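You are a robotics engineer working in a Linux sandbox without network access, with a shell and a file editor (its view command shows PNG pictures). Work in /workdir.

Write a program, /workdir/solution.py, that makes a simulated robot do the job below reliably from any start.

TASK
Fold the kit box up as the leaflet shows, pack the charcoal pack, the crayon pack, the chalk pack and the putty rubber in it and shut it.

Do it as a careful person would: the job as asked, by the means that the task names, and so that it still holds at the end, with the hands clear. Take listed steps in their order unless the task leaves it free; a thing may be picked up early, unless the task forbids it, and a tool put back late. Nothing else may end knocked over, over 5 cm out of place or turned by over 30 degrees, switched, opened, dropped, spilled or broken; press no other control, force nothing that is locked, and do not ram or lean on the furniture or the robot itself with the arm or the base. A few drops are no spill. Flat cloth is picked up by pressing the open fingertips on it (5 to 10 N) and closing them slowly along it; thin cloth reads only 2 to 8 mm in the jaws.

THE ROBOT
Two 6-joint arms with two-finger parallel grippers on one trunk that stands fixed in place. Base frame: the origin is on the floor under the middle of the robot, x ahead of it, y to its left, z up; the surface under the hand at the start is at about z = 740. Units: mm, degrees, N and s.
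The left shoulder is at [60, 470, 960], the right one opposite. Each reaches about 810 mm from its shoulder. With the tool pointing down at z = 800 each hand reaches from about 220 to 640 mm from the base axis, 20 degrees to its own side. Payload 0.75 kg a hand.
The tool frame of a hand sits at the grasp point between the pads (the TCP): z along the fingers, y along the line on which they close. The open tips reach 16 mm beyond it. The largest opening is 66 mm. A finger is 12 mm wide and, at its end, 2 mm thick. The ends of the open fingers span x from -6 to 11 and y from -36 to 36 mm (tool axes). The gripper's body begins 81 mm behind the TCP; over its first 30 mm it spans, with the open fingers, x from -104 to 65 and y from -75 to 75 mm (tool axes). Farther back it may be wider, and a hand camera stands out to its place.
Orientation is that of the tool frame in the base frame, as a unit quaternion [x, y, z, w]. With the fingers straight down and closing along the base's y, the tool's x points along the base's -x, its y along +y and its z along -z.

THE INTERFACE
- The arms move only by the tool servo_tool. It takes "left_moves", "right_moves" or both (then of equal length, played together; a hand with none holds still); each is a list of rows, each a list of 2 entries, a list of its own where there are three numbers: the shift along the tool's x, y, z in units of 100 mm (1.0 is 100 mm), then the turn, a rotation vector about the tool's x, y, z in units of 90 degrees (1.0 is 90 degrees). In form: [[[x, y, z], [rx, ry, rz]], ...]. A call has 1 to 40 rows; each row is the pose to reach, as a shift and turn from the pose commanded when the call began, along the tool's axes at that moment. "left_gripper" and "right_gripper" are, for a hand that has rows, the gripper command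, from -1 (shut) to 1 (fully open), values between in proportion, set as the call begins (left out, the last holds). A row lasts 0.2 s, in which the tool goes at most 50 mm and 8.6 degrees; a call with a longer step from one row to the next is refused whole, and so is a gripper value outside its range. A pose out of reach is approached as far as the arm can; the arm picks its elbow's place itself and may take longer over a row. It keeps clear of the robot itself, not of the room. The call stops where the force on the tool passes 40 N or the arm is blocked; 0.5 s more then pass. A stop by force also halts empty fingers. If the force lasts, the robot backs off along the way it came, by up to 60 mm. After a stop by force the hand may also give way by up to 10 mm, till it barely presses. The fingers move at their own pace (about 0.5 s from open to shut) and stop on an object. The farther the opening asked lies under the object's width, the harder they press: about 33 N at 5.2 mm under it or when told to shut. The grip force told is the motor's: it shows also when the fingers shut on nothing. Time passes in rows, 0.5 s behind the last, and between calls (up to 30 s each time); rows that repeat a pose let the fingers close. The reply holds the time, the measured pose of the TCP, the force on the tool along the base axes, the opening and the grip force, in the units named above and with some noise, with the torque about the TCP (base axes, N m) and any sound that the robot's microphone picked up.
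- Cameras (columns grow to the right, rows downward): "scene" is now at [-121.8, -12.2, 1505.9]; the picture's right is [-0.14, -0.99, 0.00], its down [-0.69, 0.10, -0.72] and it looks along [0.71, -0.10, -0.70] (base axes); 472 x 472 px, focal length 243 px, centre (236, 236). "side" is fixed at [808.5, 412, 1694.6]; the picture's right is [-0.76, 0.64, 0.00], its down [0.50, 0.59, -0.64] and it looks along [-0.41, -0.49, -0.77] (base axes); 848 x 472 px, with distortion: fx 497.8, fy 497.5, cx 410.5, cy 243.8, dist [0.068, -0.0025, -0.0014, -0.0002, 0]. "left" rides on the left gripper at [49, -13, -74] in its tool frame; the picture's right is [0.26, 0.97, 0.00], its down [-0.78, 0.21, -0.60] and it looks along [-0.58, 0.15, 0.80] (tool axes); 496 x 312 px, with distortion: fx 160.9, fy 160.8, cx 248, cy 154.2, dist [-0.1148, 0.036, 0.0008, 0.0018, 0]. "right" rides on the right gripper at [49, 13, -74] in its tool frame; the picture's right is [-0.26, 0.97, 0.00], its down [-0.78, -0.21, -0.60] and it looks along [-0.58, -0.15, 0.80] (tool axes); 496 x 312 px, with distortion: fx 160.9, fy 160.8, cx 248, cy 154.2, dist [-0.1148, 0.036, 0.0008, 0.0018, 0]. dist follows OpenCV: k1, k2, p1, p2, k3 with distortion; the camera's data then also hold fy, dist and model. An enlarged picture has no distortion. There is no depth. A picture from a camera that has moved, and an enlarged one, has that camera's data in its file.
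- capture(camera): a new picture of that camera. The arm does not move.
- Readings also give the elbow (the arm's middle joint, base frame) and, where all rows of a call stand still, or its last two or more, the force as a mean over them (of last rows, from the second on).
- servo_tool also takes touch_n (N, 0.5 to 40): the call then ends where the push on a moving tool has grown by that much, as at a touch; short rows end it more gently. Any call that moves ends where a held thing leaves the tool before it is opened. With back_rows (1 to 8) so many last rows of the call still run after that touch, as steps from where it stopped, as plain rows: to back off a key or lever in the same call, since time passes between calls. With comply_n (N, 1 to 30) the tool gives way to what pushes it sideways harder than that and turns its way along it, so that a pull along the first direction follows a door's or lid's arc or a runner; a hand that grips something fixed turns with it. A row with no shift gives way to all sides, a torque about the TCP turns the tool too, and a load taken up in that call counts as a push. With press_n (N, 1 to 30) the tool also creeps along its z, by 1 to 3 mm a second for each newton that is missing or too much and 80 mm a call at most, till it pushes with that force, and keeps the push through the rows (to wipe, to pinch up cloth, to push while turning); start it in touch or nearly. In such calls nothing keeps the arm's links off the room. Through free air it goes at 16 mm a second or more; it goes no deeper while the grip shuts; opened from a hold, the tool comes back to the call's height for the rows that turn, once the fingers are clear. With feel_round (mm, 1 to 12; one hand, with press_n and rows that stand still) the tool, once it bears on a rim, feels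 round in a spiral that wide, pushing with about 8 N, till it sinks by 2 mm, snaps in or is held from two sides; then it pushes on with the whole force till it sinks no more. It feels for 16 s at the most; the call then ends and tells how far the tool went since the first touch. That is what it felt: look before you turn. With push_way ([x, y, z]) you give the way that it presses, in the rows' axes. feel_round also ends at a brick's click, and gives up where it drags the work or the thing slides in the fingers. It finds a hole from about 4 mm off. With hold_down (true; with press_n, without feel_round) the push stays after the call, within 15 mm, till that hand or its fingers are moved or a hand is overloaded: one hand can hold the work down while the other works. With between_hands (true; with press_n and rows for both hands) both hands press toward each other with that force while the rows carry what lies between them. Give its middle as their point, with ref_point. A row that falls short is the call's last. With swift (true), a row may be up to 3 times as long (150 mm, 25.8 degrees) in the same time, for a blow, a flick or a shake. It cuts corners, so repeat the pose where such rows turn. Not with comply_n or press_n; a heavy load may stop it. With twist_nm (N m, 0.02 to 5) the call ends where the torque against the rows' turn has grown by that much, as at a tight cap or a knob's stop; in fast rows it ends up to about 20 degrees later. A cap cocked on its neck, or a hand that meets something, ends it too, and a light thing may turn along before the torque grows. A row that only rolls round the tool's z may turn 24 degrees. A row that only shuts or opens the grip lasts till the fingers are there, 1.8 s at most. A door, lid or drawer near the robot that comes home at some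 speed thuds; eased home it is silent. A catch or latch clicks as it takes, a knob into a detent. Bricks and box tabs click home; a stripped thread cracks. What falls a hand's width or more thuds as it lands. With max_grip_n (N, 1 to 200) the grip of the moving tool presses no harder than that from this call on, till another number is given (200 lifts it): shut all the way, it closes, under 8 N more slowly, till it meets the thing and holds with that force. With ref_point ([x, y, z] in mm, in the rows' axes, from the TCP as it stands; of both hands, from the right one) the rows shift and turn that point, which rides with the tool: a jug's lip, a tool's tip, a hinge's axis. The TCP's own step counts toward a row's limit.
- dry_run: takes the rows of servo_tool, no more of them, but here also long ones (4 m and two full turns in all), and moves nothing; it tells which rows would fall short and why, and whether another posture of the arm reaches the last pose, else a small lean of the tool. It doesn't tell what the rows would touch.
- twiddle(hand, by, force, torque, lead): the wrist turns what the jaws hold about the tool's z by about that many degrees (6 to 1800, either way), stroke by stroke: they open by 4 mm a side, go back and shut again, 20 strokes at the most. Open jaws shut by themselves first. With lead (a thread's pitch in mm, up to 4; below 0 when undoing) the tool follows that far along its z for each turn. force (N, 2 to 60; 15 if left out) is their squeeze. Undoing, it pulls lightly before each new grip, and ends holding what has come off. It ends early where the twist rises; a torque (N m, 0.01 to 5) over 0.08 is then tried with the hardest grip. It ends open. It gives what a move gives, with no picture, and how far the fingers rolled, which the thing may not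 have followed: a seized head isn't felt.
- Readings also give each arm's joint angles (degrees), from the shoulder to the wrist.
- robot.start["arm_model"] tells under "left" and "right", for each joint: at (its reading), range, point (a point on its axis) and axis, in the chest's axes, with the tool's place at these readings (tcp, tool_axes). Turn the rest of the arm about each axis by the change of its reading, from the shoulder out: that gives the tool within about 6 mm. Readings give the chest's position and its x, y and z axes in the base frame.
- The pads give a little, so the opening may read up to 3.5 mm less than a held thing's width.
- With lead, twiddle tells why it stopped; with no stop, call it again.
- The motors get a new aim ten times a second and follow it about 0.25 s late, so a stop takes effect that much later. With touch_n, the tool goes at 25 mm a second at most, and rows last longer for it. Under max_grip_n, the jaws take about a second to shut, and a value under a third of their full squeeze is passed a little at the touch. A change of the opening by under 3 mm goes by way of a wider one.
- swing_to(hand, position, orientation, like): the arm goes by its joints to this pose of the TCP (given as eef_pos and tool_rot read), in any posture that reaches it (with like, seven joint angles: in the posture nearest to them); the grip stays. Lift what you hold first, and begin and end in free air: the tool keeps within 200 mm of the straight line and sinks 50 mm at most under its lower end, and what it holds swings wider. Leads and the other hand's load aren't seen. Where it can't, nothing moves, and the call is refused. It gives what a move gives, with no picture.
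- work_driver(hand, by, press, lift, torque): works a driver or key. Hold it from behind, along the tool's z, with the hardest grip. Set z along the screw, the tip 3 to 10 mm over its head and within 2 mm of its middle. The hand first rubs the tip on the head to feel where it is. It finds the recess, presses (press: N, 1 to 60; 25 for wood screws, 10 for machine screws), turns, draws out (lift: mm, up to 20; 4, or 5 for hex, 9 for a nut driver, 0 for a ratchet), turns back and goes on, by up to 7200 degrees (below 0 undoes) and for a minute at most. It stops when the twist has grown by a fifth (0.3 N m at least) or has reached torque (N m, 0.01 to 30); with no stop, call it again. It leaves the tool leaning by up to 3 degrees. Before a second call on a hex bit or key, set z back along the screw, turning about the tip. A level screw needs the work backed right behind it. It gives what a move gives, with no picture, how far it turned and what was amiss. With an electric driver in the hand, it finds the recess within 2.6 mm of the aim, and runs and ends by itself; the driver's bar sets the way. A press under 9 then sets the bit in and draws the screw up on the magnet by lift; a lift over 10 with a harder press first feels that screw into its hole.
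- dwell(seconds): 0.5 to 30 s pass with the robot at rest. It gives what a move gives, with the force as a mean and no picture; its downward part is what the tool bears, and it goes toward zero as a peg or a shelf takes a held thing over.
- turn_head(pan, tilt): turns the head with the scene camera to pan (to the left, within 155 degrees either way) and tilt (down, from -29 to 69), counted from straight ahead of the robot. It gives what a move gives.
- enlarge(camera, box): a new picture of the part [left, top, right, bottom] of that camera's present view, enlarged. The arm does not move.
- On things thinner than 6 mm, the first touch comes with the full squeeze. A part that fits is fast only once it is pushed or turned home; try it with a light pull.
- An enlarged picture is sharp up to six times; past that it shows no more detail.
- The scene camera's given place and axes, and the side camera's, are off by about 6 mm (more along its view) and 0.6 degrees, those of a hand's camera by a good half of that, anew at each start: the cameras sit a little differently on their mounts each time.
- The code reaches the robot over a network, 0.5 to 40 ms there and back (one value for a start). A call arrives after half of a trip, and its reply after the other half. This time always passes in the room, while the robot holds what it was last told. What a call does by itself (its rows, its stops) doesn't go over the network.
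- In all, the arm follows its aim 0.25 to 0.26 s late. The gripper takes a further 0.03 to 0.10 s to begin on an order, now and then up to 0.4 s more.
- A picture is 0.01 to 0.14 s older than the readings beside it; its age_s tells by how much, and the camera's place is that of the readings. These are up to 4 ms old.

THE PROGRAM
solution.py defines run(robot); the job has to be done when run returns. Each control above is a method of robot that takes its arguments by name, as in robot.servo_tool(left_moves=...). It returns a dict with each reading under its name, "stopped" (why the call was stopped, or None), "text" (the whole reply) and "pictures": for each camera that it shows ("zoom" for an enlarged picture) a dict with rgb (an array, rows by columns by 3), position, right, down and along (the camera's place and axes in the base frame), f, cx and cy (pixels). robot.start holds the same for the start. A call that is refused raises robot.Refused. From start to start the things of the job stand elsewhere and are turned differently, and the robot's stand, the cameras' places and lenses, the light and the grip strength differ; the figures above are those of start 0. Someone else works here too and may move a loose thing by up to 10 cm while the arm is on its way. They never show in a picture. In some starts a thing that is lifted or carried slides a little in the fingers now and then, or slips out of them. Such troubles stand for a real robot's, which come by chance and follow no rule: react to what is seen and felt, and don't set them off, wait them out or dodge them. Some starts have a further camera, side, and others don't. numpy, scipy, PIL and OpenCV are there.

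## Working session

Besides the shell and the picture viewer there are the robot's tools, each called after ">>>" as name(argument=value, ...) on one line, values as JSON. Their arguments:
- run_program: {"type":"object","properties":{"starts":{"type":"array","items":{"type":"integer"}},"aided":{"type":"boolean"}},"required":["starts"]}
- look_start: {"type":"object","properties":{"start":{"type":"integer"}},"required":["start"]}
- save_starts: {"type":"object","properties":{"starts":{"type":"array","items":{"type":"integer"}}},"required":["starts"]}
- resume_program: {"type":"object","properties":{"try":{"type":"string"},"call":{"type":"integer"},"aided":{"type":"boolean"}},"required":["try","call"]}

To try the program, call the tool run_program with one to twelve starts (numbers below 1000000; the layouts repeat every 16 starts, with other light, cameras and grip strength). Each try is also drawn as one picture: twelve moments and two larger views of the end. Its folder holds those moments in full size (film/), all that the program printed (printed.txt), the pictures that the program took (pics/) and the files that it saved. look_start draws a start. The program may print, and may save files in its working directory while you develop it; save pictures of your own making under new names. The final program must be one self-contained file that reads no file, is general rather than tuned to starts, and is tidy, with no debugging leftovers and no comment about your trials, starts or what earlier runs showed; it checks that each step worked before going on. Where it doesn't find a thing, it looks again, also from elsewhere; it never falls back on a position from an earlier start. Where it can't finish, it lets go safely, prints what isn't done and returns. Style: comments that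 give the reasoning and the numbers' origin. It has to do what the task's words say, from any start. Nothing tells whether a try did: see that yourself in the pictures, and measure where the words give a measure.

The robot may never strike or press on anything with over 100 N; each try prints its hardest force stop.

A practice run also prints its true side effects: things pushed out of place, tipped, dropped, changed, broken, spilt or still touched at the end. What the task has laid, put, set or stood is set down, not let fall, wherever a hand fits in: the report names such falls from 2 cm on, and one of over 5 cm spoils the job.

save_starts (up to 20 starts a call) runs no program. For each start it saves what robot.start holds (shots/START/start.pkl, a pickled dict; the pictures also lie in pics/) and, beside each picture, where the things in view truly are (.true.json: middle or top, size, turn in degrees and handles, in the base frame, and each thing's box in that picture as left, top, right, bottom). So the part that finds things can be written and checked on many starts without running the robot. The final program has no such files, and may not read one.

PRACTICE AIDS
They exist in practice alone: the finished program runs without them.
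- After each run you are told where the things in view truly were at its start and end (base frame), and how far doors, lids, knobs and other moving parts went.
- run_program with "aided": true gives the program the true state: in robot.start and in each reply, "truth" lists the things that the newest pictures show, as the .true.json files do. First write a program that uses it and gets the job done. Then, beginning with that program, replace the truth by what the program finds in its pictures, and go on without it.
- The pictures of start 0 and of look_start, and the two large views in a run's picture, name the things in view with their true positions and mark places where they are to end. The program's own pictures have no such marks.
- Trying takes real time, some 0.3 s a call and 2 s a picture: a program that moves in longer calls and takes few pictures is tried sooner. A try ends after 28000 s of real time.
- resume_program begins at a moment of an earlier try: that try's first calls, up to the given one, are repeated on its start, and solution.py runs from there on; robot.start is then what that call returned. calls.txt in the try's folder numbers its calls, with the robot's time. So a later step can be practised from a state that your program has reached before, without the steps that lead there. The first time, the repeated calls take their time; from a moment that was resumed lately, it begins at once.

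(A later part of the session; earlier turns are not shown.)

```bash
cd /workdir; cat src/f_fold.py
```

```text
WIDTH = {'side+': 53, 'side-': 53, 'wing+': 45, 'wing-': 45, 'flap': 45, 'inner': 52}      # from crease to free edge
TILT = 27.
PRESS = 25.
# A crease is stiff for its first 15 degrees and then gives way at a steady torque, so of several creases in a row
# only the most loaded one bends.  The tables give angles of the front wall, its top and the inner wall.
FRONT = 'front', 'top', 'inner'
LIFT = [(0, 1, 4), (10, 5, 9), (25, 8, 13), (50, 7, 12), (82, 5, 10)]       # with the edge on one finger's pad
# Between the open fingers; with how far from its crease the inner wall is touched, and the tilt of the tool.
ROLL = [(42, 1, 7, 25, 50), (66, 3, 8, 27, 48), (91, 5, 10, 30, 45), (91, 45, 12, 32, 38), (91, 92, 14, 35, 22),
        (91, 95, 38, 37, 12), (91, 92, 62, 38, 4), (90, 90, 90, 38, 0)]


class Folder(Handler):

    def spots(self, name):
        """Places along a crease at which to take its panel, with their costs."""
        reach = 0 if name == 'inner' else 60 if 'side' in name else 30
        return [(spot, abs(spot) / 15) for spot in range(-reach, reach + 1, 30)]

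    def far_from(self, name):
        """Places on the base, with their costs, at which to hold it while a panel at one of its ends is folded."""
        end = np.sign(PANELS[name][1][1])
        if self.stowed:                  # the middle row leaves a gap at one end
            return [(u, v, 0) for u, v in product((55, -55), (0, 10, 20))]
        return [(u, -end * v, abs(u) / 30 + v / 30) for u, v in product((0, 40, -40), (0, 30, 55))]

    def plan_crack(self, box, name):
        hinge, out, _ = box.crease(name)
        span = WIDTH[name] + 10

        def maker(spot, flip, lean):
            def pose(tilt, inward=0., down=0., shove=0.):
                """The tool is tilted about the inner fingertip, which stands 11 mm inside the crease."""
                tip = hinge + spot * np.cross(UP, out) - (11 + inward) * out + (HALF + 5.5 * abs(sind(lean))) * UP
                return tip_at(tip, tilted(out, tilt, flip) @ about_y(lean), -flip * span / 2, -down * UP - shove * out)
            return pose

        return self.best([Plan(hand, [(make(-4, -7), box), (make(TILT, TILT / 5), box)], span, abs(lean) / 6 + cost, make)
                          for hand, (spot, cost), flip, lean in product(self.hands, self.spots(name), (1, -1), (0, 12, -12))
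                          for make in [maker(spot, flip, lean)]], NAMES)

    def crack(self, name):
        """Gives a flat panel a first bend, after which its edge stays high enough for a fingertip to get under it.

        One fingertip presses the card down beside the crease, the other is closed on the cut edge and takes it up by
        friction as the tool tilts.  The edge slips at about 1.5 degrees for each newton on it, and 30 degrees are
        needed.  So the hand also shoves the box along the table: then the friction of the arm's joints cannot take
        the force off the edge.
        """
        box = self.known.box
        plan = self.plan_crack(box, name)
        hand, pose, span, out = plan.hand, plan.make, plan.opening, box.crease(name)[1]
        level = -np.degrees(np.arcsin(CARD_TOP / span))              # one tip on the card, the other on the table
        start, seat = (shifted(pose(level - 2, inward), span * sind(2) * UP) for inward in (-7, 0))
        self.make_room(plan)
        self.arrive((hand, start, span))
        # The outer tip first runs along the table against the edge, which puts the inner one right whatever the error.
        self.move(hand, [shifted(start, 7 * UP), start], step=14)
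        self.move(hand, [start._replace(push=-2 * UP), seat._replace(push=-2 * UP - 3 * out)], step=4)
        self.move(hand, [pose(level - 1, 0, 4, 3), pose(level - 1, 0, PRESS, 6)])
        down = PRESS + np.clip(PRESS - 1 - hand.force[2], 0, 12)     # a stretched arm loses much of it to friction
        # The load passes to the inner tip while the fingers close slowly, so that the outer one bites low on the edge.
        self.move(hand, [pose(tilt, 0, down, 8) for tilt in np.linspace(level - .7, level + 2, 6)], span - 18, max_grip_n=4)
        tilts = np.r_[level + 2:3:.7, 3:TILT:1.4, [TILT] * 8]
        way = [pose(tilt, tilt / 5, down, 10) for tilt in tilts]
        self.move(hand, way[:8], span - 22, max_grip_n=15)
        self.move(hand, way[8:])
        self.trace(hand, 'tilted', name, True)
        slipped = hand.width < WIDTH[name] - 10
        self.move(hand, [shifted(hand.now, 0)._replace(push=-5 * UP)])
        self.move(hand, [shifted(hand.aim, 0), shifted(hand.aim, 12 * UP)], span, max_grip_n=200)
        self.move(hand, [hand.backed(hand.aim)])
        self.known.set_crease(name, 2 if slipped else 11, 4)

    def plan_sweep(self, box, name, held):
        (hinge, out, _), parent = box.crease(name), PANELS[name][0]

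        def maker(spot, flip, lean, tilt):
            R = tilted(-out, tilt, -flip) @ about_y(lean)
            face = out * sind(tilt + 4) + UP * cosd(tilt + 4)            # the pad leans out by 4 degrees

            def pose(angle, along=0., across=0.):
                """The fingertip reaches 13 mm past the edge, and pushes along the panel and across it."""
                e, n = out * cosd(angle) + UP * sind(angle), UP * cosd(angle) - out * sind(angle)
                tip = hinge + spot * np.cross(UP, out) + WIDTH[name] * e - HALF * n - 13 * (face if angle < 86 - tilt else e)
                tip[2] = max(tip[2], TABLE)
                return tip_at(tip + 5.5 * abs(sind(lean)) * (face if angle < 90 else -n), R, flip * SLACK / 2,
                              across * n - along * e)
            return pose

        stages = [(angle, box.but({name: angle})) for angle in (40, 75, 110, held) if angle > box.angles[name]]
        strokes = [Plan(hand, [(shifted(make(box.angles[name]), 10 * out), box)] + [(make(angle), b) for angle, b in stages],
                        SLACK, abs(lean) / 10 + cost + (14 - tilt) / 5, make)
                   for hand, (spot, cost), flip, lean, tilt
                   in product(self.hands, self.spots(name), (1, -1), (0, 20, -20, 35, -35), (7, 14))
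                   for make in [maker(spot, flip, lean, tilt)]]
        # The other hand presses on the neighbouring panel, clear of where this one comes down.
        (u, v), (du, dv) = PANELS[name][1:3]
        spots = [(u - far * du + aside * dv, v - far * dv + aside * du, far / 30 + abs(aside) / 15)
                 for far, aside in product((75, 110, 140), (0, 30, -30, 60, -60))]
        return self.best_pair(strokes, [n for n in NAMES if hangs_on(n, name)] + [parent],
                              self.holds(parent, spots, [box] + [b for _, b in stages]), [parent])

    def sweep(self, name, wanted, held):
        """Bends a panel on over with the pad of one finger, so far that it springs back to the wanted angle."""
        box = self.known.box
        stroke, hold = self.plan_sweep(box, name, held)
        hand, pose, out, start = stroke.hand, stroke.make, box.crease(name)[1], box.angles[name]
        spot = self.take_places(stroke, hold, shifted(stroke.stations[0][0], UP))
        arc = np.linspace(start, held, int((held - start) / 8) + 2)
        force = 14.
        self.held_move(hand, spot, [pose(angle, 5 * (angle < 55), min(2 + (angle - start) / 7, force)) for angle in arc], step=8)
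        for _ in range(4):
            miss = (pose(held).p - hand.now.p) @ (UP * cosd(held) - out * sind(held))
            force = np.clip(force + miss, 0, 22)
            self.held_move(hand, spot, [pose(held, 0, force)] * 7)
        self.trace(hand, 'held %.0f by %.1f N' % (held, force), name, True)
        self.held_move(hand, spot, [pose(angle) for angle in np.linspace(held, wanted - 15, 7)], step=14)
        self.let_go()
        self.known.set_crease(name, wanted, 12)
        for ear in CREASES:
            if PANELS[ear][0] == name:           # their feet were pressed on the front and back walls
                self.known.set_crease(ear, -18, 15)

    def plan_ear(self, box, name, held):
        hinge, out, inward = box.crease(name)
        rise, start = np.cross(out, inward) * np.sign(np.cross(out, inward)[2]), box.angles[name]

        def maker(swings, lean, flip):
            def pose(angle, force=0., clear=0.):
                """A high push would tip the side wall in, and the ear's foot would catch in the next crease."""
                e, n = out * cosd(angle) + inward * sind(angle), inward * cosd(angle) - out * sind(angle)
                swing, far = np.interp(angle, (25, 100), swings), np.interp(angle, (25, 70), (52, 46))
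                R = tilted(-out * cosd(swing) - unit(inward * [1, 1, 0]) * sind(swing), lean, flip)
                return against(hinge - 17 * rise + far * e - HALF * n, n, R, 0, force, clear)
            return pose

        stages = [(angle, box.but({name: angle})) for angle in (25, 60, 100, held) if angle > start]
        strokes = [Plan(hand, [(make(start, 0, 18), box)] + [(make(angle), b) for angle, b in stages], 0,
                        (first + 40) / 4 + abs(last - 20) / 10 + (lean - 33) / 5, make)
                   for hand, first, last, lean, flip in product(self.hands, (-40, -25, -10, 5), (0, 20), (33, 42), (1, -1))
                   for make in [maker((first, last), lean, flip)]]
        strokes = [plan for plan in strokes if self.room(plan.hand.spheres(plan.stations[0][0], 0), box, ['front', 'back']) > 2]
        return self.best_pair(strokes, [name, PANELS[name][0], 'base', 'front', 'back'],
                              self.holds('base', self.far_from(name), [b for _, b in stages[-2:]]), ['base'])

    def fold_ear(self, name, wanted, held):
        """Pushes an ear round its upright crease with the shut fingers, tips first."""
        box = self.known.box
        stroke, hold = self.plan_ear(box, name, held)
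        hand, pose, start = stroke.hand, stroke.make, box.angles[name]
        spot = self.take_places(stroke, hold, stroke.stations[0][0])
        force = 5.
        self.held_move(hand, spot, [pose(angle, force * (angle - start) / (held - start))
                                    for angle in np.linspace(start, held, int((held - start) / 8) + 2)])
        for _ in range(4):
            miss = (pose(held).p - hand.now.p) @ pose(held, 1).push
            force = np.clip(force + miss, -4, 14)
            self.held_move(hand, spot, [pose(held, force)] * 7)
        self.trace(hand, 'held %.0f by %.1f N' % (held, force), [name, PANELS[name][0]], True)
        self.held_move(hand, spot, [pose(angle) for angle in np.linspace(held, wanted - 25, 6)], step=14)
        self.let_go()
        self.known.set_crease(name, wanted, 10)

    def plan_hook(self, box, name):
        hinge, out, inward = box.crease(name)
        rise, start = np.cross(out, inward) * np.sign(np.cross(out, inward)[2]), box.angles[name]

        def maker(R):
            def pose(angle, force=0., clear=0.):
                """13 mm behind their end the shut fingers are about 14 mm thick either way; there they meet the top edge."""
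                e, n = out * cosd(angle) + inward * sind(angle), inward * cosd(angle) - out * sind(angle)
                return tip_at(hinge + 24 * rise + 33 * e - (9 + clear) * n + 14 * R[:, 2], R, 0, force * n)
            return pose

        strokes = [Plan(hand, [(make(start, 0, 14), box), (make(20), box.but({name: 20}))], 0, cost, make)
                   for hand in self.hands for R, cost in leaning(hand, hinge, (0, 15, 28, 38), (0, 30, -30))
                   for make in [maker(R)]]
        return self.best_pair(strokes, [name], self.holds('base', self.far_from(name), [box]), ['base'])

    def hook_ear(self, name):
        """Draws an ear that is bent backward in by its top edge; from behind it, the hand would be out of reach."""
        box = self.known.box
        stroke, hold = self.plan_hook(box, name)
        hand, pose = stroke.hand, stroke.make
        spot = self.take_places(stroke, hold, stroke.stations[0][0])
        self.held_move(hand, spot, [pose(angle, 3) for angle in np.r_[box.angles[name]:20:8, [20] * 12]])
        self.trace(hand, 'hooked', [name], True)
        self.held_move(hand, spot, [pose(-5, 0, 3)])
        self.let_go()
        self.known.set_crease(name, 0, 10)

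    def plan_square(self, box):
        def plans(name):
            hinge, out, _ = box.crease(name)
            away = (WIDTH[name] * max(cosd(box.angles[name]), 0) + 14) * out
            for hand, v, tilt, flip, lean in product(self.hands, (0, 50, -50), (0, 12), (1, -1), (0, 20, -20)):
                # The finger's back slopes by 22 degrees, and meets the wall's top edge 15 mm over the tip.
                point = hinge + v * np.cross(UP, out) + 38 * UP + (15 * sind(22 - tilt) - 5) * out
                pose = against(point, -out, tilted(-out, tilt, flip) @ about_y(lean))
                yield Plan(hand, [(pose, box), (shifted(pose, away), box)], 0, abs(v) / 30 + abs(lean) / 10)

        return self.best_pair(plans('side+'), NAMES, plans('side-'), NAMES)

    def square_sides(self):
        """Pushes both sides upright at once.  A crease has some 8 degrees of play, which folding the ears takes up
        outward; then the ears stand too high for the front to be rolled over them."""
        plans = self.plan_square(self.known.box)
        hands, (inner, outer) = [plan.hand for plan in plans], zip(*([pose for pose, _ in plan.stations] for plan in plans))
        self.arrive(*((hand, pose, 0) for hand, pose in zip(hands, outer)))
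        self.move_together(hands, [outer], 18)
        self.move_together(hands, [inner] * 4, 6)
        for hand in hands: self.trace(hand, 'squared', ['side+', 'side-'], True)
        self.move_together(hands, [outer])
        self.let_go()

    def plan_raise(self, box):
        inward = box.way(0, 1)
        pad = UP * sind(41) - inward * cosd(41)                          # up along the lower finger's pad

        def maker(u, flip, lean):
            def lift(stage, along=0., across=0.):
                """Pose with the inner wall's edge on the lower finger's pad, and the box as it is then."""
                b = box.but(dict(zip(FRONT, along_table(LIFT, stage))))
                edge, (_, to_crease, normal) = b.on('inner', u, -213, -HALF), b.frames['inner'][0].T
                tip = edge + 14 * to_crease if to_crease[2] < -pad[2] else edge - min(14, (edge[2] - TABLE - 1) / pad[2]) * pad
                return tip_at(tip + 5.5 * abs(sind(lean)) * pad, tilted(inward, 45, flip) @ about_y(lean), -flip * SLACK / 2,
                              along * to_crease + across * normal), b
            return lift

        strokes = [Plan(hand, [(shifted(lift(0)[0], -12 * inward), box), lift(2), lift(4)], SLACK, abs(lean) / 6 + abs(u) / 15, lift)
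                   for hand, u, flip, lean in product(self.hands, (0, 15, -15), (1, -1), (0, 12, -12))
                   for lift in [maker(u, flip, lean)]]
        return self.best_pair(strokes, NAMES, self.holds('base', self.far_from('front'), [b for _, b in strokes[0].stations]), ['base'])

    def raise_front(self):
        """Lifts the front wall by the inner wall's edge, so far that both fingers can then get behind it."""
        box = self.known.box
        stroke, hold = self.plan_raise(box)
        hand, lift, inward = stroke.hand, stroke.make, box.way(0, 1)
        spot = self.take_places(stroke, hold, stroke.stations[0][0])
        names = ['front', 'top', 'inner', 'front ear+', 'front ear-', 'side+', 'side-']
        self.held_move(hand, spot, [lift(0, 3)[0]] + [lift(k, 3 * (k < 1.5), 1 + 1.5 * k)[0] for k in np.linspace(0, 2, 9)], step=6)
        self.trace(hand, 'lift 2', names, True)
        self.held_move(hand, spot, [lift(k, 0, 1 + 1.5 * k)[0] for k in np.r_[2:4:.25, [4] * 20]])
        self.trace(hand, 'lift 4', names, True)
        self.held_move(hand, spot, [lift(3)[0], lift(2.6)[0], shifted(lift(2.6)[0], -50 * inward)], step=20)
        self.let_go()
        for name, angle in zip(FRONT, ROLL[0]):
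            self.known.set_crease(name, angle, 8)

    def plan_roll(self, box):
        inward = box.way(0, 1)

        def maker(u, flip, lean):
            def roll(stage, force=0.):
                """Pose, box and opening with the upper tip on the inner wall and the lower behind the front wall."""
                *angles, far, tilt = along_table(ROLL, stage)
                b = box.but(dict(zip(FRONT, angles)))
                point, normal = b.on('inner', u, -161.4 - far, -HALF), b.frames['inner'][0][:, 2]
                opening = 47 if stage <= 4 else (point - b.on('front', u, -140, -HALF)) @ inward / cosd(tilt)
                return against(point, normal, tilted(inward, tilt, flip) @ about_y(lean), flip * opening / 2, force), b, opening
            return roll

        strokes = [Plan(hand, [(shifted(roll(0)[0], -30 * inward), box)] + [roll(stage)[:2] for stage in (1, 2, 4, 7)],
                        47, abs(lean) / 6 + abs(u) / 15, roll)
                   for hand, u, flip, lean in product(self.hands, (0, 20, -20), (1, -1), (0, 15, -15))
                   for roll in [maker(u, flip, lean)]]
        return self.best_pair(strokes, NAMES, self.holds('base', self.far_from('front'), [b for _, b in strokes[0].stations]), ['base'])

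    def roll_front(self):
        """Raises the front wall, and rolls its top and the inner wall over the ears till the tabs are home."""
        box = self.known.box
        stroke, hold = self.plan_roll(box)
        hand, roll = stroke.hand, stroke.make
        spot = self.take_places(stroke, hold, stroke.stations[0][0])
        names = ['front', 'top', 'inner']
        stages = 0, 4, 4.5, 5
        for last, stage in zip(stages, stages[1:]):
            way = [roll(k, np.interp(k, (0, 2, 3, 4, 5, 7), (0, 4, 7, 7, 5, 0)))[0] for k in np.linspace(last, stage, 4 if last else 17)]
            self.held_move(hand, spot, way[bool(last):], roll(stage)[2], step=10, max_grip_n=20)
        self.trace(hand, 'rolled', names, True)
        self.pinch_front(hand, spot)

    def pinch_front(self, hand, spot):
        """Pinches the inner wall against the ears and works it down till its tabs have caught in their slots."""
        box, names = self.known.box, FRONT
        inward = box.way(0, 1)
        flip, u = np.sign(hand.aim.R[:, 1] @ inward), box.local(hand.aim.p)[0]

        def pose(slope, tilt, height, down=0.):
            """The inner tip touches the inner wall, which is slope degrees off upright; the outer pad the front wall."""
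            tip = box.at(u, -93.2 + min(54 - height, 51.6 * cosd(slope)) * np.tan(np.radians(slope)), height)
            R = tilted(inward, tilt, flip)
            off = box.at(u, -103, 54.6 if tilt < -4 else height) - tip
            opening = -flip * off @ R[:, 1] + .07 * min(off @ R[:, 2], 0)
            return tip_at(tip, R, flip * opening / 2, -down * UP), opening

        # The tabs scrape the base from 21 degrees on, and only a push low on the wall gets them past that.
        first, opening = pose(30, -8, 8)
        self.held_move(hand, spot, [first], opening, step=8, max_grip_n=20)
        self.held_move(hand, spot, [pose(slope, -8, 8)[0] for slope in (22, 15, 7, 0, 0, 0, 0, 0)], 0, max_grip_n=200)
        self.trace(hand, 'pinched', names, True)
        self.held_move(hand, spot, [pose(0, 0, 14)[0]] * 3)
        # The hard pinch takes the tabs past their slots; eased to the three layers' thickness, they stand over them.
        self.held_move(hand, spot, [pose(0, 0, 14)[0]] * 6, 9.3)
        for height, down in ((14, 10), (14, 20), (30, 0), (38, 0), (25, 10), (10, 10)):
            self.held_move(hand, spot, [pose(0, 0, height, down)[0]] * 3, step=5)
        self.trace(hand, 'worked down', names, True)
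        self.held_move(hand, spot, [pose(0, 0, 10)[0]] * 3, 26)
        self.held_move(hand, spot, [hand.aim] * 2 + [hand.backed(hand.aim)], OPEN, step=20)
        self.let_go()
        for name, angle in zip(FRONT, (90, 80, 100)):
            self.known.set_crease(name, angle, 8)

    def plan_press(self, box, u=0):
        return self.best([Plan(hand, [(tip_at(box.at(u, -96.5, 58), R), box)], 30, abs(tilt) / 3)
                          for hand, tilt, flip in product(self.hands, (0, 12, -12), (1, -1))
                          for R in [tilted(box.way(1, 0), 0, flip) @ about_y(tilt)]], NAMES)

    def press_front(self, u):
        """Presses on the front wall's top with both fingertips, which takes the tabs through their slots."""
        plan = self.plan_press(self.known.box, u)
        hand, top = plan.hand, plan.stations[0][0]
        self.make_room(plan)
        self.arrive((hand, shifted(top, -30 * UP), plan.opening))
        self.move(hand, [shifted(top, 10 * UP), top], step=12)
        for force in (14, 28):
            self.move(hand, [top._replace(push=-force * UP)] * 4)
        self.trace(hand, 'pressed', FRONT, True)
        self.move(hand, [top, hand.backed(top)])
        for name in FRONT:
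            self.known.set_crease(name, 90, 4)
```

```bash
cd /workdir; cat src/i_job.py; cat src/b_card.py
```

```text
# ---------------------------------------------------------------------------------------------------- the job
# For each kind of panel: the angle at which it is to rest, the least that will do, and what is added to the angle at
# which it is held for the give of fingers and box.  The wings lean in a little, so as to pass the sides; the flap
# stays short of square, since only its rubbing on the inner wall keeps the lid shut.
FOLDS = {'side': (89, 85.5, 4), 'ear': (84, 68, 0), 'wing': (98, 90, -1), 'flap': (77, 66, -1)}
# How the front wall and the lid may stand after a step, whether it has worked or not.
FRONT_STATES = [dict(zip(FRONT, angles)) for angles in ((0, 0, 6), (42, 1, 10), (50, 53, 50), (90, 80, 100), (90, 90, 90))]
LID_STATES = [dict(back=back, lid=lid) for back, lid in ((0, 0), (13, 0), (30, 15), (50, 25), (50, 50), (70, 55), (88, 63),
                                                         (88, 78), (89, 91))]
# A step: its name, the creases that it moves (None if it leaves the box alone), a function that raises NoPlan for a box
# on which it cannot be done, and the function that does it.
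Step = namedtuple('Step', 'name creases plan act')
MOST_TRIES = 7
# Where the base best lies (x, and y toward its front) for both arms to reach all of the blank, and later all of the box.
FOLDING_PLACE, PACKING_PLACE = (424, 60), (404, 25)


class Job(Packer):
    """Looks at the box, takes the step that is due by the leaflet, and looks again."""

    def __init__(self, robot):
        super().__init__(robot)
        self.tries, self.held, self.folded = Counter(), {}, set()
        self.looked = self.placed = self.squared = self.front_home = self.packed = False
        self.presses, self.step, self.home = 0, None, FOLDING_PLACE

    def panel_steps(self, names):
        """Steps for those of the panels that do not stand yet, the ones far from the robot first."""
        box, steps = self.known.box, []
        for name in sorted(names, key=lambda name: -box.crease(name)[0][0]):
            angle, (wanted, least, give) = box.angles[name], FOLDS[name.strip('+-').split()[-1]]
            if angle >= least:
                self.folded.add(name)
            # A crease has some play, which other steps take up.
            if name in self.folded and angle > least - 15:
                continue
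            held = held_for(wanted) + give
            if name in self.held and angle > wanted - 25:
                held = min(self.held[name] + 1.3 * (wanted - angle), 172)
            creases = [crease for crease in CREASES if hangs_on(crease, name) or crease == PANELS[name][0]]
            if 'ear' in name and angle < -20 and self.tries['hook ' + name] <= 1 + self.tries['fold ' + name]:
                steps.append(Step('hook ' + name, creases, partial(self.plan_hook, name=name), partial(self.hook_ear, name)))
            elif 'ear' not in name and angle < 5:
                steps.append(Step('crack ' + name, [name], partial(self.plan_panel, name=name, held=held),
                                  partial(self.crack, name)))
            else:
                plan = partial(self.plan_ear if 'ear' in name else self.plan_sweep, name=name, held=held)
                steps.append(Step('fold ' + name, creases, plan, partial(self.fold, name, wanted, held)))
        return steps

    def plan_panel(self, box, name, held):
        """A place for a crack has to do for the sweep too; the crack shoves the box by 10 mm."""
        self.plan_crack(box, name)
        shoved = box.origin - 10 * box.crease(name)[1]
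        self.plan_sweep(Box(*shoved[:2], box.yaw, {**box.angles, name: 11}), name, held)

    def fold(self, name, wanted, held):
        (self.fold_ear if 'ear' in name else self.sweep)(name, wanted, held)
        self.held[name] = held

    def front_steps(self):
        angles = self.known.box.angles
        upright = angles['front'] > 80 and angles['top'] > 55
        # The wall would spring open if its tabs were not in, so after three rolls that counts without the two clicks.
        if upright and self.presses and (self.clicks >= 2 or self.tries['roll the front'] >= 3):
            self.front_home = True
            for name in CREASES:
                if name in FRONT or 'side' in name or 'front ear' in name:
                    self.known.set_crease(name, 89.5, .7)
            return []
        if upright and self.presses < 3:
            return [Step('press the front', FRONT, self.plan_press, self.press)]
        if not self.squared and angles['front'] < 70:
            return [Step('square the sides', ['side+', 'side-'], self.plan_square, self.square)]
        if angles['front'] > 28:
            return [Step('roll the front', FRONT, self.plan_roll, self.roll)]
        if angles['front'] + angles['inner'] < 4.5 and self.tries['crack inner'] < 2 * self.tries['raise the front'] + 3:
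            return [Step('crack inner', FRONT, partial(self.plan_crack, name='inner'), partial(self.crack, 'inner'))]
        return [Step('raise the front', FRONT, self.plan_raise, self.raise_front)]

    def square(self):
        self.square_sides()
        self.squared = True

    def roll(self):
        self.plan_roll(self.known.box)
        self.presses, self.squared = 0, False
        self.roll_front()

    def press(self):
        self.press_front((0, 45, -45)[self.presses])                 # the middle, then over each tab
        self.presses += 1

    def plan_rest(self, box):
        """The box stays where it is packed, so the place has to do for all that is left."""
        for name, slot in self.slots(box).items():
            if name not in self.stowed:
                self.plan_carry(slot, [(slot, 0)], box)
        self.plan_lift(box)
        self.plan_shut(box.but({'back': 13}))

    def plan_shut(self, box):
        self.plan_swing(box)
        self.plan_tuck(box)

    def pack(self, name):
        box = self.known.box
        if not self.stowed:
            self.plan_rest(box)
        slot = self.slots(box)[name]
        self.plan_carry(slot, [(slot, 0)], box)
        try:
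            self.stow(name)
        except NoPlan:                   # it takes a leaning grip where it lies, and an upright one in the box
            self.set_aside(name, box)

    def count_packs(self):
        """All four packs have to be seen in the box before it is shut."""
        views = self.look()
        for name in PACKS:
            found = [fit_pack(view, view.pose(self.known.state), self.packs[name], self.known.box) for view in views]
            if not any(found):
                del self.stowed[name], self.packs[name]
        self.packed = len(self.stowed) == len(PACKS)

    def pack_steps(self):
        if self.home != PACKING_PLACE:
            self.home, self.placed = PACKING_PLACE, False
        for name in self.slots(self.known.box):
            if name not in self.stowed:
                return [Step('pack the ' + name, None, self.plan_rest, partial(self.pack, name))]
        return [] if self.packed else [Step('count the packs', None, None, self.count_packs)]

    def lid_steps(self):
        angles = self.known.box.angles
        if angles['back'] > 80 and angles['back'] + angles['lid'] > 176:
            return []
        if angles['back'] + angles['lid'] < 8:
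            return [Step('lift the lid', ['back', 'lid'], self.plan_lift, self.lift_lid)]
        return [Step('shut the lid', ['back', 'lid', 'flap'], self.plan_shut, self.shut_lid)]

    def due(self):
        """The steps that may come next."""
        missing = [name for name in PACKS if name not in self.packs]
        if missing:
            return [Step('find the ' + missing[0], None, None, partial(self.seek, missing[0]))]
        if not self.front_home or len(self.folded) < 9:
            home = self.places()[0]
            for name, pack in self.packs.items():
                if self.intrusion(pack, home) > 12 and self.tries['move the ' + name] < 3:
                    return [Step('move the ' + name, None, None, partial(self.set_aside, name, home))]
        steps = []
        if not self.front_home:
            steps = (self.panel_steps(['side+', 'side-']) or self.panel_steps([name for name in CREASES if 'ear' in name])
                     or self.front_steps())
        if not self.packed:
            steps = steps or self.panel_steps(['wing+', 'wing-', 'flap']) or self.pack_steps()
        return steps or self.lid_steps()

    def places(self):
        """Places for the box between the arms and clear of the leaflet, those with most room for both arms first."""
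        box = self.known.box
        toward, found = np.sign(box.way(0, -1)[1]), []
        for x, y, yaw in product(range(354, 455, 10), (25, 60, 90, 125), range(-15, 16, 5)):
            place = Box(x, toward * y, 90 + toward * (90 + yaw), box.angles)
            if self.leaflet_gap((place.edges()[0], 0)) > 11 and x - 130 > self.table[0]:
                found.append((abs(x - self.home[0]) / 10 + abs(y - self.home[1]) / 20 + abs(yaw) / 4, place))
        if not found:
            raise Trouble('there is no room for the box')
        return [place for _, place in sorted(found, key=lambda entry: entry[0])]

    def relocate(self, steps):
        """Slides the box to where one of the steps can be done, if possible even when it lands a little off."""
        box = self.known.box
        packs = [pack for name, pack in self.packs.items() if name not in self.stowed]
        places = [place for place in self.places() if all(
            np.min(box.toward(place, k).gaps(pack.spheres())) > 6 for pack in packs for k in (.25, .5, .75, 1))]
        for errors, step, place in product(((-5, 5), (0,)), [step for step in steps if step.plan], places):
            there = np.abs(place.edges()[0] - box.edges()[0]).max() < 8
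            try:
                for error in errors:
                    step.plan(Box(place.origin[0] + error, place.origin[1], place.yaw, box.angles))
            except NoPlan:
                continue
            if there and not self.placed:
                self.placed = self.looked = True
                return
            for share in (1, .6, .3):    # a long way may take more than one hold
                try:
                    self.drag(box.toward(place, share))
                except NoPlan:
                    continue
                self.placed = share == 1
                return
        raise Trouble('there is no place where the hands can ' + steps[0].name)

    def take(self, steps):
        """Does the first of the steps that can be done where the box is, or else moves the box."""
        for step in steps:
            self.step, self.failures = step, self.tries[step.name]
            if self.failures >= MOST_TRIES:
                return False
            if self.placed or not step.plan:
                self.tries[step.name] += 1
                self.looked = step.creases is None
                try:
                    step.act()
                    self.step = None
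                    return True
                except NoPlan:
                    if not step.plan:
                        raise
                    self.tries[step.name] -= 1
        self.step, self.failures, self.looked = None, 0, False
        self.tries['move the box to ' + steps[0].name] += 1
        if self.tries['move the box to ' + steps[0].name] > MOST_TRIES:
            return False
        self.relocate(steps)
        return True

    def withdraw(self):
        """After trouble: a pack goes back to where it was taken, the fingers let go, and the hands rise."""
        for hand in self.hands:
            hand.restart()
        for hand in self.hands:
            if hand.load and hand.width > 12:
                try:
                    self.set_down(hand, hand.load.taken)
                except Trouble:
                    self.drop_off(hand)
            hand.load = None
        for hand, shift in product(sorted(self.hands, key=lambda hand: -hand.opening), (0, 15, 30, 35)):
            try:
                if not shift and hand.opening < hand.width + 1 and hand.width > 1.5:
                    self.move(hand, [hand.aim] * 3, min(hand.width + 20, OPEN), max_grip_n=200)
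                elif shift and hand.aim.p[2] < TABLE + 200 and self.clearance(hand, hand.aim) < 60:
                    self.move(hand, [hand.in_reach(shifted(hand.aim, shift * unit(UP - .5 * hand.aim.R[:, 2])))], max_grip_n=200)
            except Trouble:
                pass

    def drop_off(self, hand):
        """Lays a load that cannot be taken anywhere down right under the hand."""
        try:
            self.move(hand, [hand.in_reach(shifted(hand.aim, (hand.load.taken.p[2] - hand.aim.p[2]) * UP))], touch_n=12)
        except Trouble:
            pass
        try:
            self.release(hand)
        except Trouble:
            pass

    def advance(self):
        """Looks if need be and takes one step; False when there is none to take."""
        if not self.tints:
            self.calibrate()
        elif not self.looked:
            self.look(LID_STATES if self.packed else [] if self.front_home or not self.tries['crack inner'] else FRONT_STATES)
        self.looked = True
        steps = self.due()
        self.left = [step.name for step in steps]
        return bool(steps) and self.take(steps)

    def work(self):
        self.left, troubles = ['find the box'], 0
        while troubles < 40:
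            try:
                if not self.advance():
                    break
            except Trouble as trouble:
                print('%s: %s' % (self.step.name if self.step else 'between steps', trouble))
                for name in self.step and self.step.creases or ():
                    self.known.loosen(CREASE_AT + CREASES.index(name), 12)
                self.withdraw()
                self.looked, self.step, troubles = False, None, troubles + 1
        try:
            self.park_both()
        except Trouble:
            self.withdraw()
        print('Not done: %s, and what comes after that.' % ', '.join(self.left) if self.left else 'The box is packed and shut.')


def run(robot):
    Job(robot).work()
# ---------------------------------------------------------------------------------------------------- the blank
# Box axes: the origin lies on the table under the middle of the base, v runs toward the lid, u across.
# The outlines were measured on pictures of the flat blank.
HALF = 1.5                                           # half the card's thickness


def mirrored(outline):
    return [(-u, v) for u, v in outline[::-1]]


def both_halves(outline):
    return outline + mirrored(outline)


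SIDE = [(96.5, -98.5), (149.6, -98.5), (149.6, 98.5), (96.5, 98.5)]
BACK_EAR = [(100.2, 98.2), (147.9, 98.2), (147.9, 138.2), (137.9, 157.9), (100.2, 157.9)]
FRONT_EAR = [(u, -v) for u, v in BACK_EAR[::-1]]
WING = [(91.9, 160), (102, 162.1), (110.3, 168.2), (119.4, 178.1), (127.7, 191.3), (137, 208.7), (137, 323.5),
        (91.9, 340.5)]
# name: (panel that it hangs on, a point of its crease, way from the crease to its free edge, outline)
PANELS = {
    'base': (None, None, None, both_halves([(96.5, -101.5), (96.5, 101.5)])),
    'side+': ('base', (96.5, 0), (1, 0), SIDE),
    'side-': ('base', (-96.5, 0), (-1, 0), mirrored(SIDE)),
    'front ear+': ('side+', (124, -98.2), (0, -1), FRONT_EAR),
    'front ear-': ('side-', (-124, -98.2), (0, -1), mirrored(FRONT_EAR)),
    'back ear+': ('side+', (124, 98.2), (0, 1), BACK_EAR),
    'back ear-': ('side-', (-124, 98.2), (0, 1), mirrored(BACK_EAR)),
    'front': ('base', (0, -101.5), (0, -1), both_halves([(97.9, -154.6), (97.9, -101.5)])),
    'top': ('front', (0, -154.6), (0, -1), both_halves([(93.7, -161.4), (93.7, -154.6)])),
    'inner': ('top', (0, -161.4), (0, -1), both_halves(
        [(34.6, -213), (36.8, -216), (68.4, -216), (70.3, -213), (90.5, -213), (93.7, -161.4)])),
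    'back': ('base', (0, 101.5), (0, 1), both_halves([(96.5, 101.5), (96.5, 154.6)])),
    'lid': ('back', (0, 154.6), (0, 1), both_halves([(91.9, 154.6), (91.9, 347.6)])),
    'wing+': ('lid', (91.9, 266), (1, 0), WING),
    'wing-': ('lid', (-91.9, 266), (-1, 0), mirrored(WING)),
    'flap': ('lid', (0, 347.6), (0, 1), both_halves([(86.5, 347.6), (75.5, 392.6)])),
}
NAMES = list(PANELS)
CREASES = NAMES[1:]


def edge_points():
    """Points every 5 mm round all panels: their panel's number, flat position and outward direction."""
    found = []
    for i, (_, _, _, outline) in enumerate(PANELS.values()):
        corners = np.array(outline, float)
        for a, b in zip(corners, np.roll(corners, -1, 0)):
            count, along = int(np.linalg.norm(b - a) / 5), unit(b - a)
            found += [[i, *(a + (b - a) * (j + .5) / count), 0, along[1], -along[0], 0] for j in range(count)]
    found = np.array(found)
    return found[:, 0].astype(int), found[:, 1:4], found[:, 4:]


def half_planes(outline):
    """Outward directions and distances of the sides of an outline's hull, repeated to make eight of them."""
    hull = cv2.convexHull(np.float32(outline))[:, 0].astype(float)
    along = np.roll(hull, -1, 0) - hull
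    outward = np.c_[along[:, 1], -along[:, 0]] / np.linalg.norm(along, axis=1)[:, None]
    return np.resize(outward, (8, 2)).T, np.resize(np.sum(outward * hull, 1), (1, 8))


def hangs_on(name, crease):
    return name is not None and (name == crease or hangs_on(PANELS[name][0], crease))


EDGE_PANEL, EDGE_POINT, EDGE_OUTWARD = edge_points()
ALONG = np.abs(EDGE_OUTWARD[:, 0]) > .7              # the points on edges that run along the blank
OUTWARD, LIMIT = (np.array(part) for part in zip(*(half_planes(panel[3]) for panel in PANELS.values())))
MOVED_BY = np.array([[hangs_on(name, crease) for crease in CREASES] for name in NAMES])


class Box:
    """The blank at some place with its creases at some angles (0 flat, 90 as in the shut box)."""

    def __init__(self, x, y, yaw, angles):
        self.origin, self.yaw, self.axes = np.array([x, y, TABLE]), yaw, about_z(yaw)
        self.angles = {name: angles.get(name, 0.) for name in CREASES}
        # For each panel, rotation and shift from flat box coordinates to the base frame.
        self.frames = {'base': (self.axes, self.origin + HALF * UP)}
        for name in CREASES:
            parent, point, (du, dv), _ = PANELS[name]
            fold, point = turn(np.array([dv, -du, 0]) * self.angles[name]), np.r_[point, 0.]
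            R, t = self.frames[parent]
            self.frames[name] = R @ fold, t + R @ (point - fold @ point)
        self.turns, self.shifts = (np.array(part) for part in zip(*self.frames.values()))

    def but(self, angles):
        return Box(*self.origin[:2], self.yaw, {**self.angles, **angles})

    def toward(self, goal, share):
        """The box as it is, slid by a share of the way to another place."""
        return Box(*(self.origin + share * (goal.origin - self.origin))[:2],
                   self.yaw + share * wrap(goal.yaw - self.yaw), self.angles)

    def at(self, u, v, z=0.):
        return self.origin + self.axes @ [u, v, z]

    def way(self, u, v, z=0.):
        return self.axes @ [u, v, z]

    def local(self, point):
        return (point - self.origin) @ self.axes

    def on(self, name, u, v, z=0.):
        """Where the point of a panel now is that lies at (u, v), z over the card's middle, in the flat blank."""
        R, t = self.frames[name]
        return t + R @ [u, v, z]

    def crease(self, name):
        """A point of the crease, the way in which the panel runs when flat, and the way in which it folds."""
        parent, point, way, _ = PANELS[name]
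        R = self.frames[parent][0]
        return self.on(parent, *point), R @ np.r_[way, 0.], R[:, 2]

    def edges(self):
        """The edge points with their outward directions and their panels' normals."""
        R, t = self.turns[EDGE_PANEL], self.shifts[EDGE_PANEL]
        return np.einsum('nij,nj->ni', R, EDGE_POINT) + t, np.einsum('nij,nj->ni', R, EDGE_OUTWARD), R[:, :, 2]

    def first_hit(self, eye, rays):
        """For each ray, the multiple of its length at which it first meets a panel (infinite if it meets none)."""
        start, ways = (eye - self.shifts[:, None]) @ self.turns, rays @ self.turns
        far = -start[..., 2] / np.where(np.abs(ways[..., 2]) < 1e-9, 1e-9, ways[..., 2])
        inside = np.all((start[..., :2] + far[..., None] * ways[..., :2]) @ OUTWARD < LIMIT, 2)
        return np.min(np.where(inside & (far > 0), far, np.inf), 0)

    def gaps(self, spheres):
        """Gaps between the panels (rows) and spheres (columns)."""
        flat = (spheres[0] - self.shifts[:, None]) @ self.turns
        beside = np.maximum(np.max(flat[..., :2] @ OUTWARD - LIMIT, 2), 0)
        return np.hypot(beside, flat[..., 2]) - spheres[1] - HALF



# ---------------------------------------------------------------------------------------------------- the packs
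PACKS = {'charcoal pack': (135, 36, 18), 'crayon pack': (98, 52, 17), 'chalk pack': (86, 44, 20),
         'putty rubber': (46, 40, 18)}


class Pack:
    """A pack that lies flat, with the middle of its underside at a point and its long side along yaw."""

    def __init__(self, name, origin, yaw):
        self.name, self.size = name, np.array(PACKS[name], float)
        self.origin, self.yaw, self.axes = np.array(origin, float), yaw, about_z(yaw)

    def at(self, shares):
        """Points given in shares of length and width (from the middle) and of height."""
        return self.origin + (np.array(shares) * self.size) @ self.axes.T

    def corners(self):
        return self.at(list(product((-.5, .5), (-.5, .5), (0, 1))))

    def spheres(self):
        """Spheres as high as the pack, all round its rim."""
        inside = .5 - self.size[2] / 2 / self.size[:2]
        centres = self.at(list(product(np.linspace(-1, 1, 7) * inside[0], (-inside[1], inside[1]), [.5])))
        return centres, np.full(len(centres), self.size[2] / 2)

    def gaps(self, spheres):
        beyond = np.abs((spheres[0] - self.at([0, 0, .5])) @ self.axes) - self.size / 2
        return np.linalg.norm(np.maximum(beyond, 0), axis=1) - spheres[1]
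```

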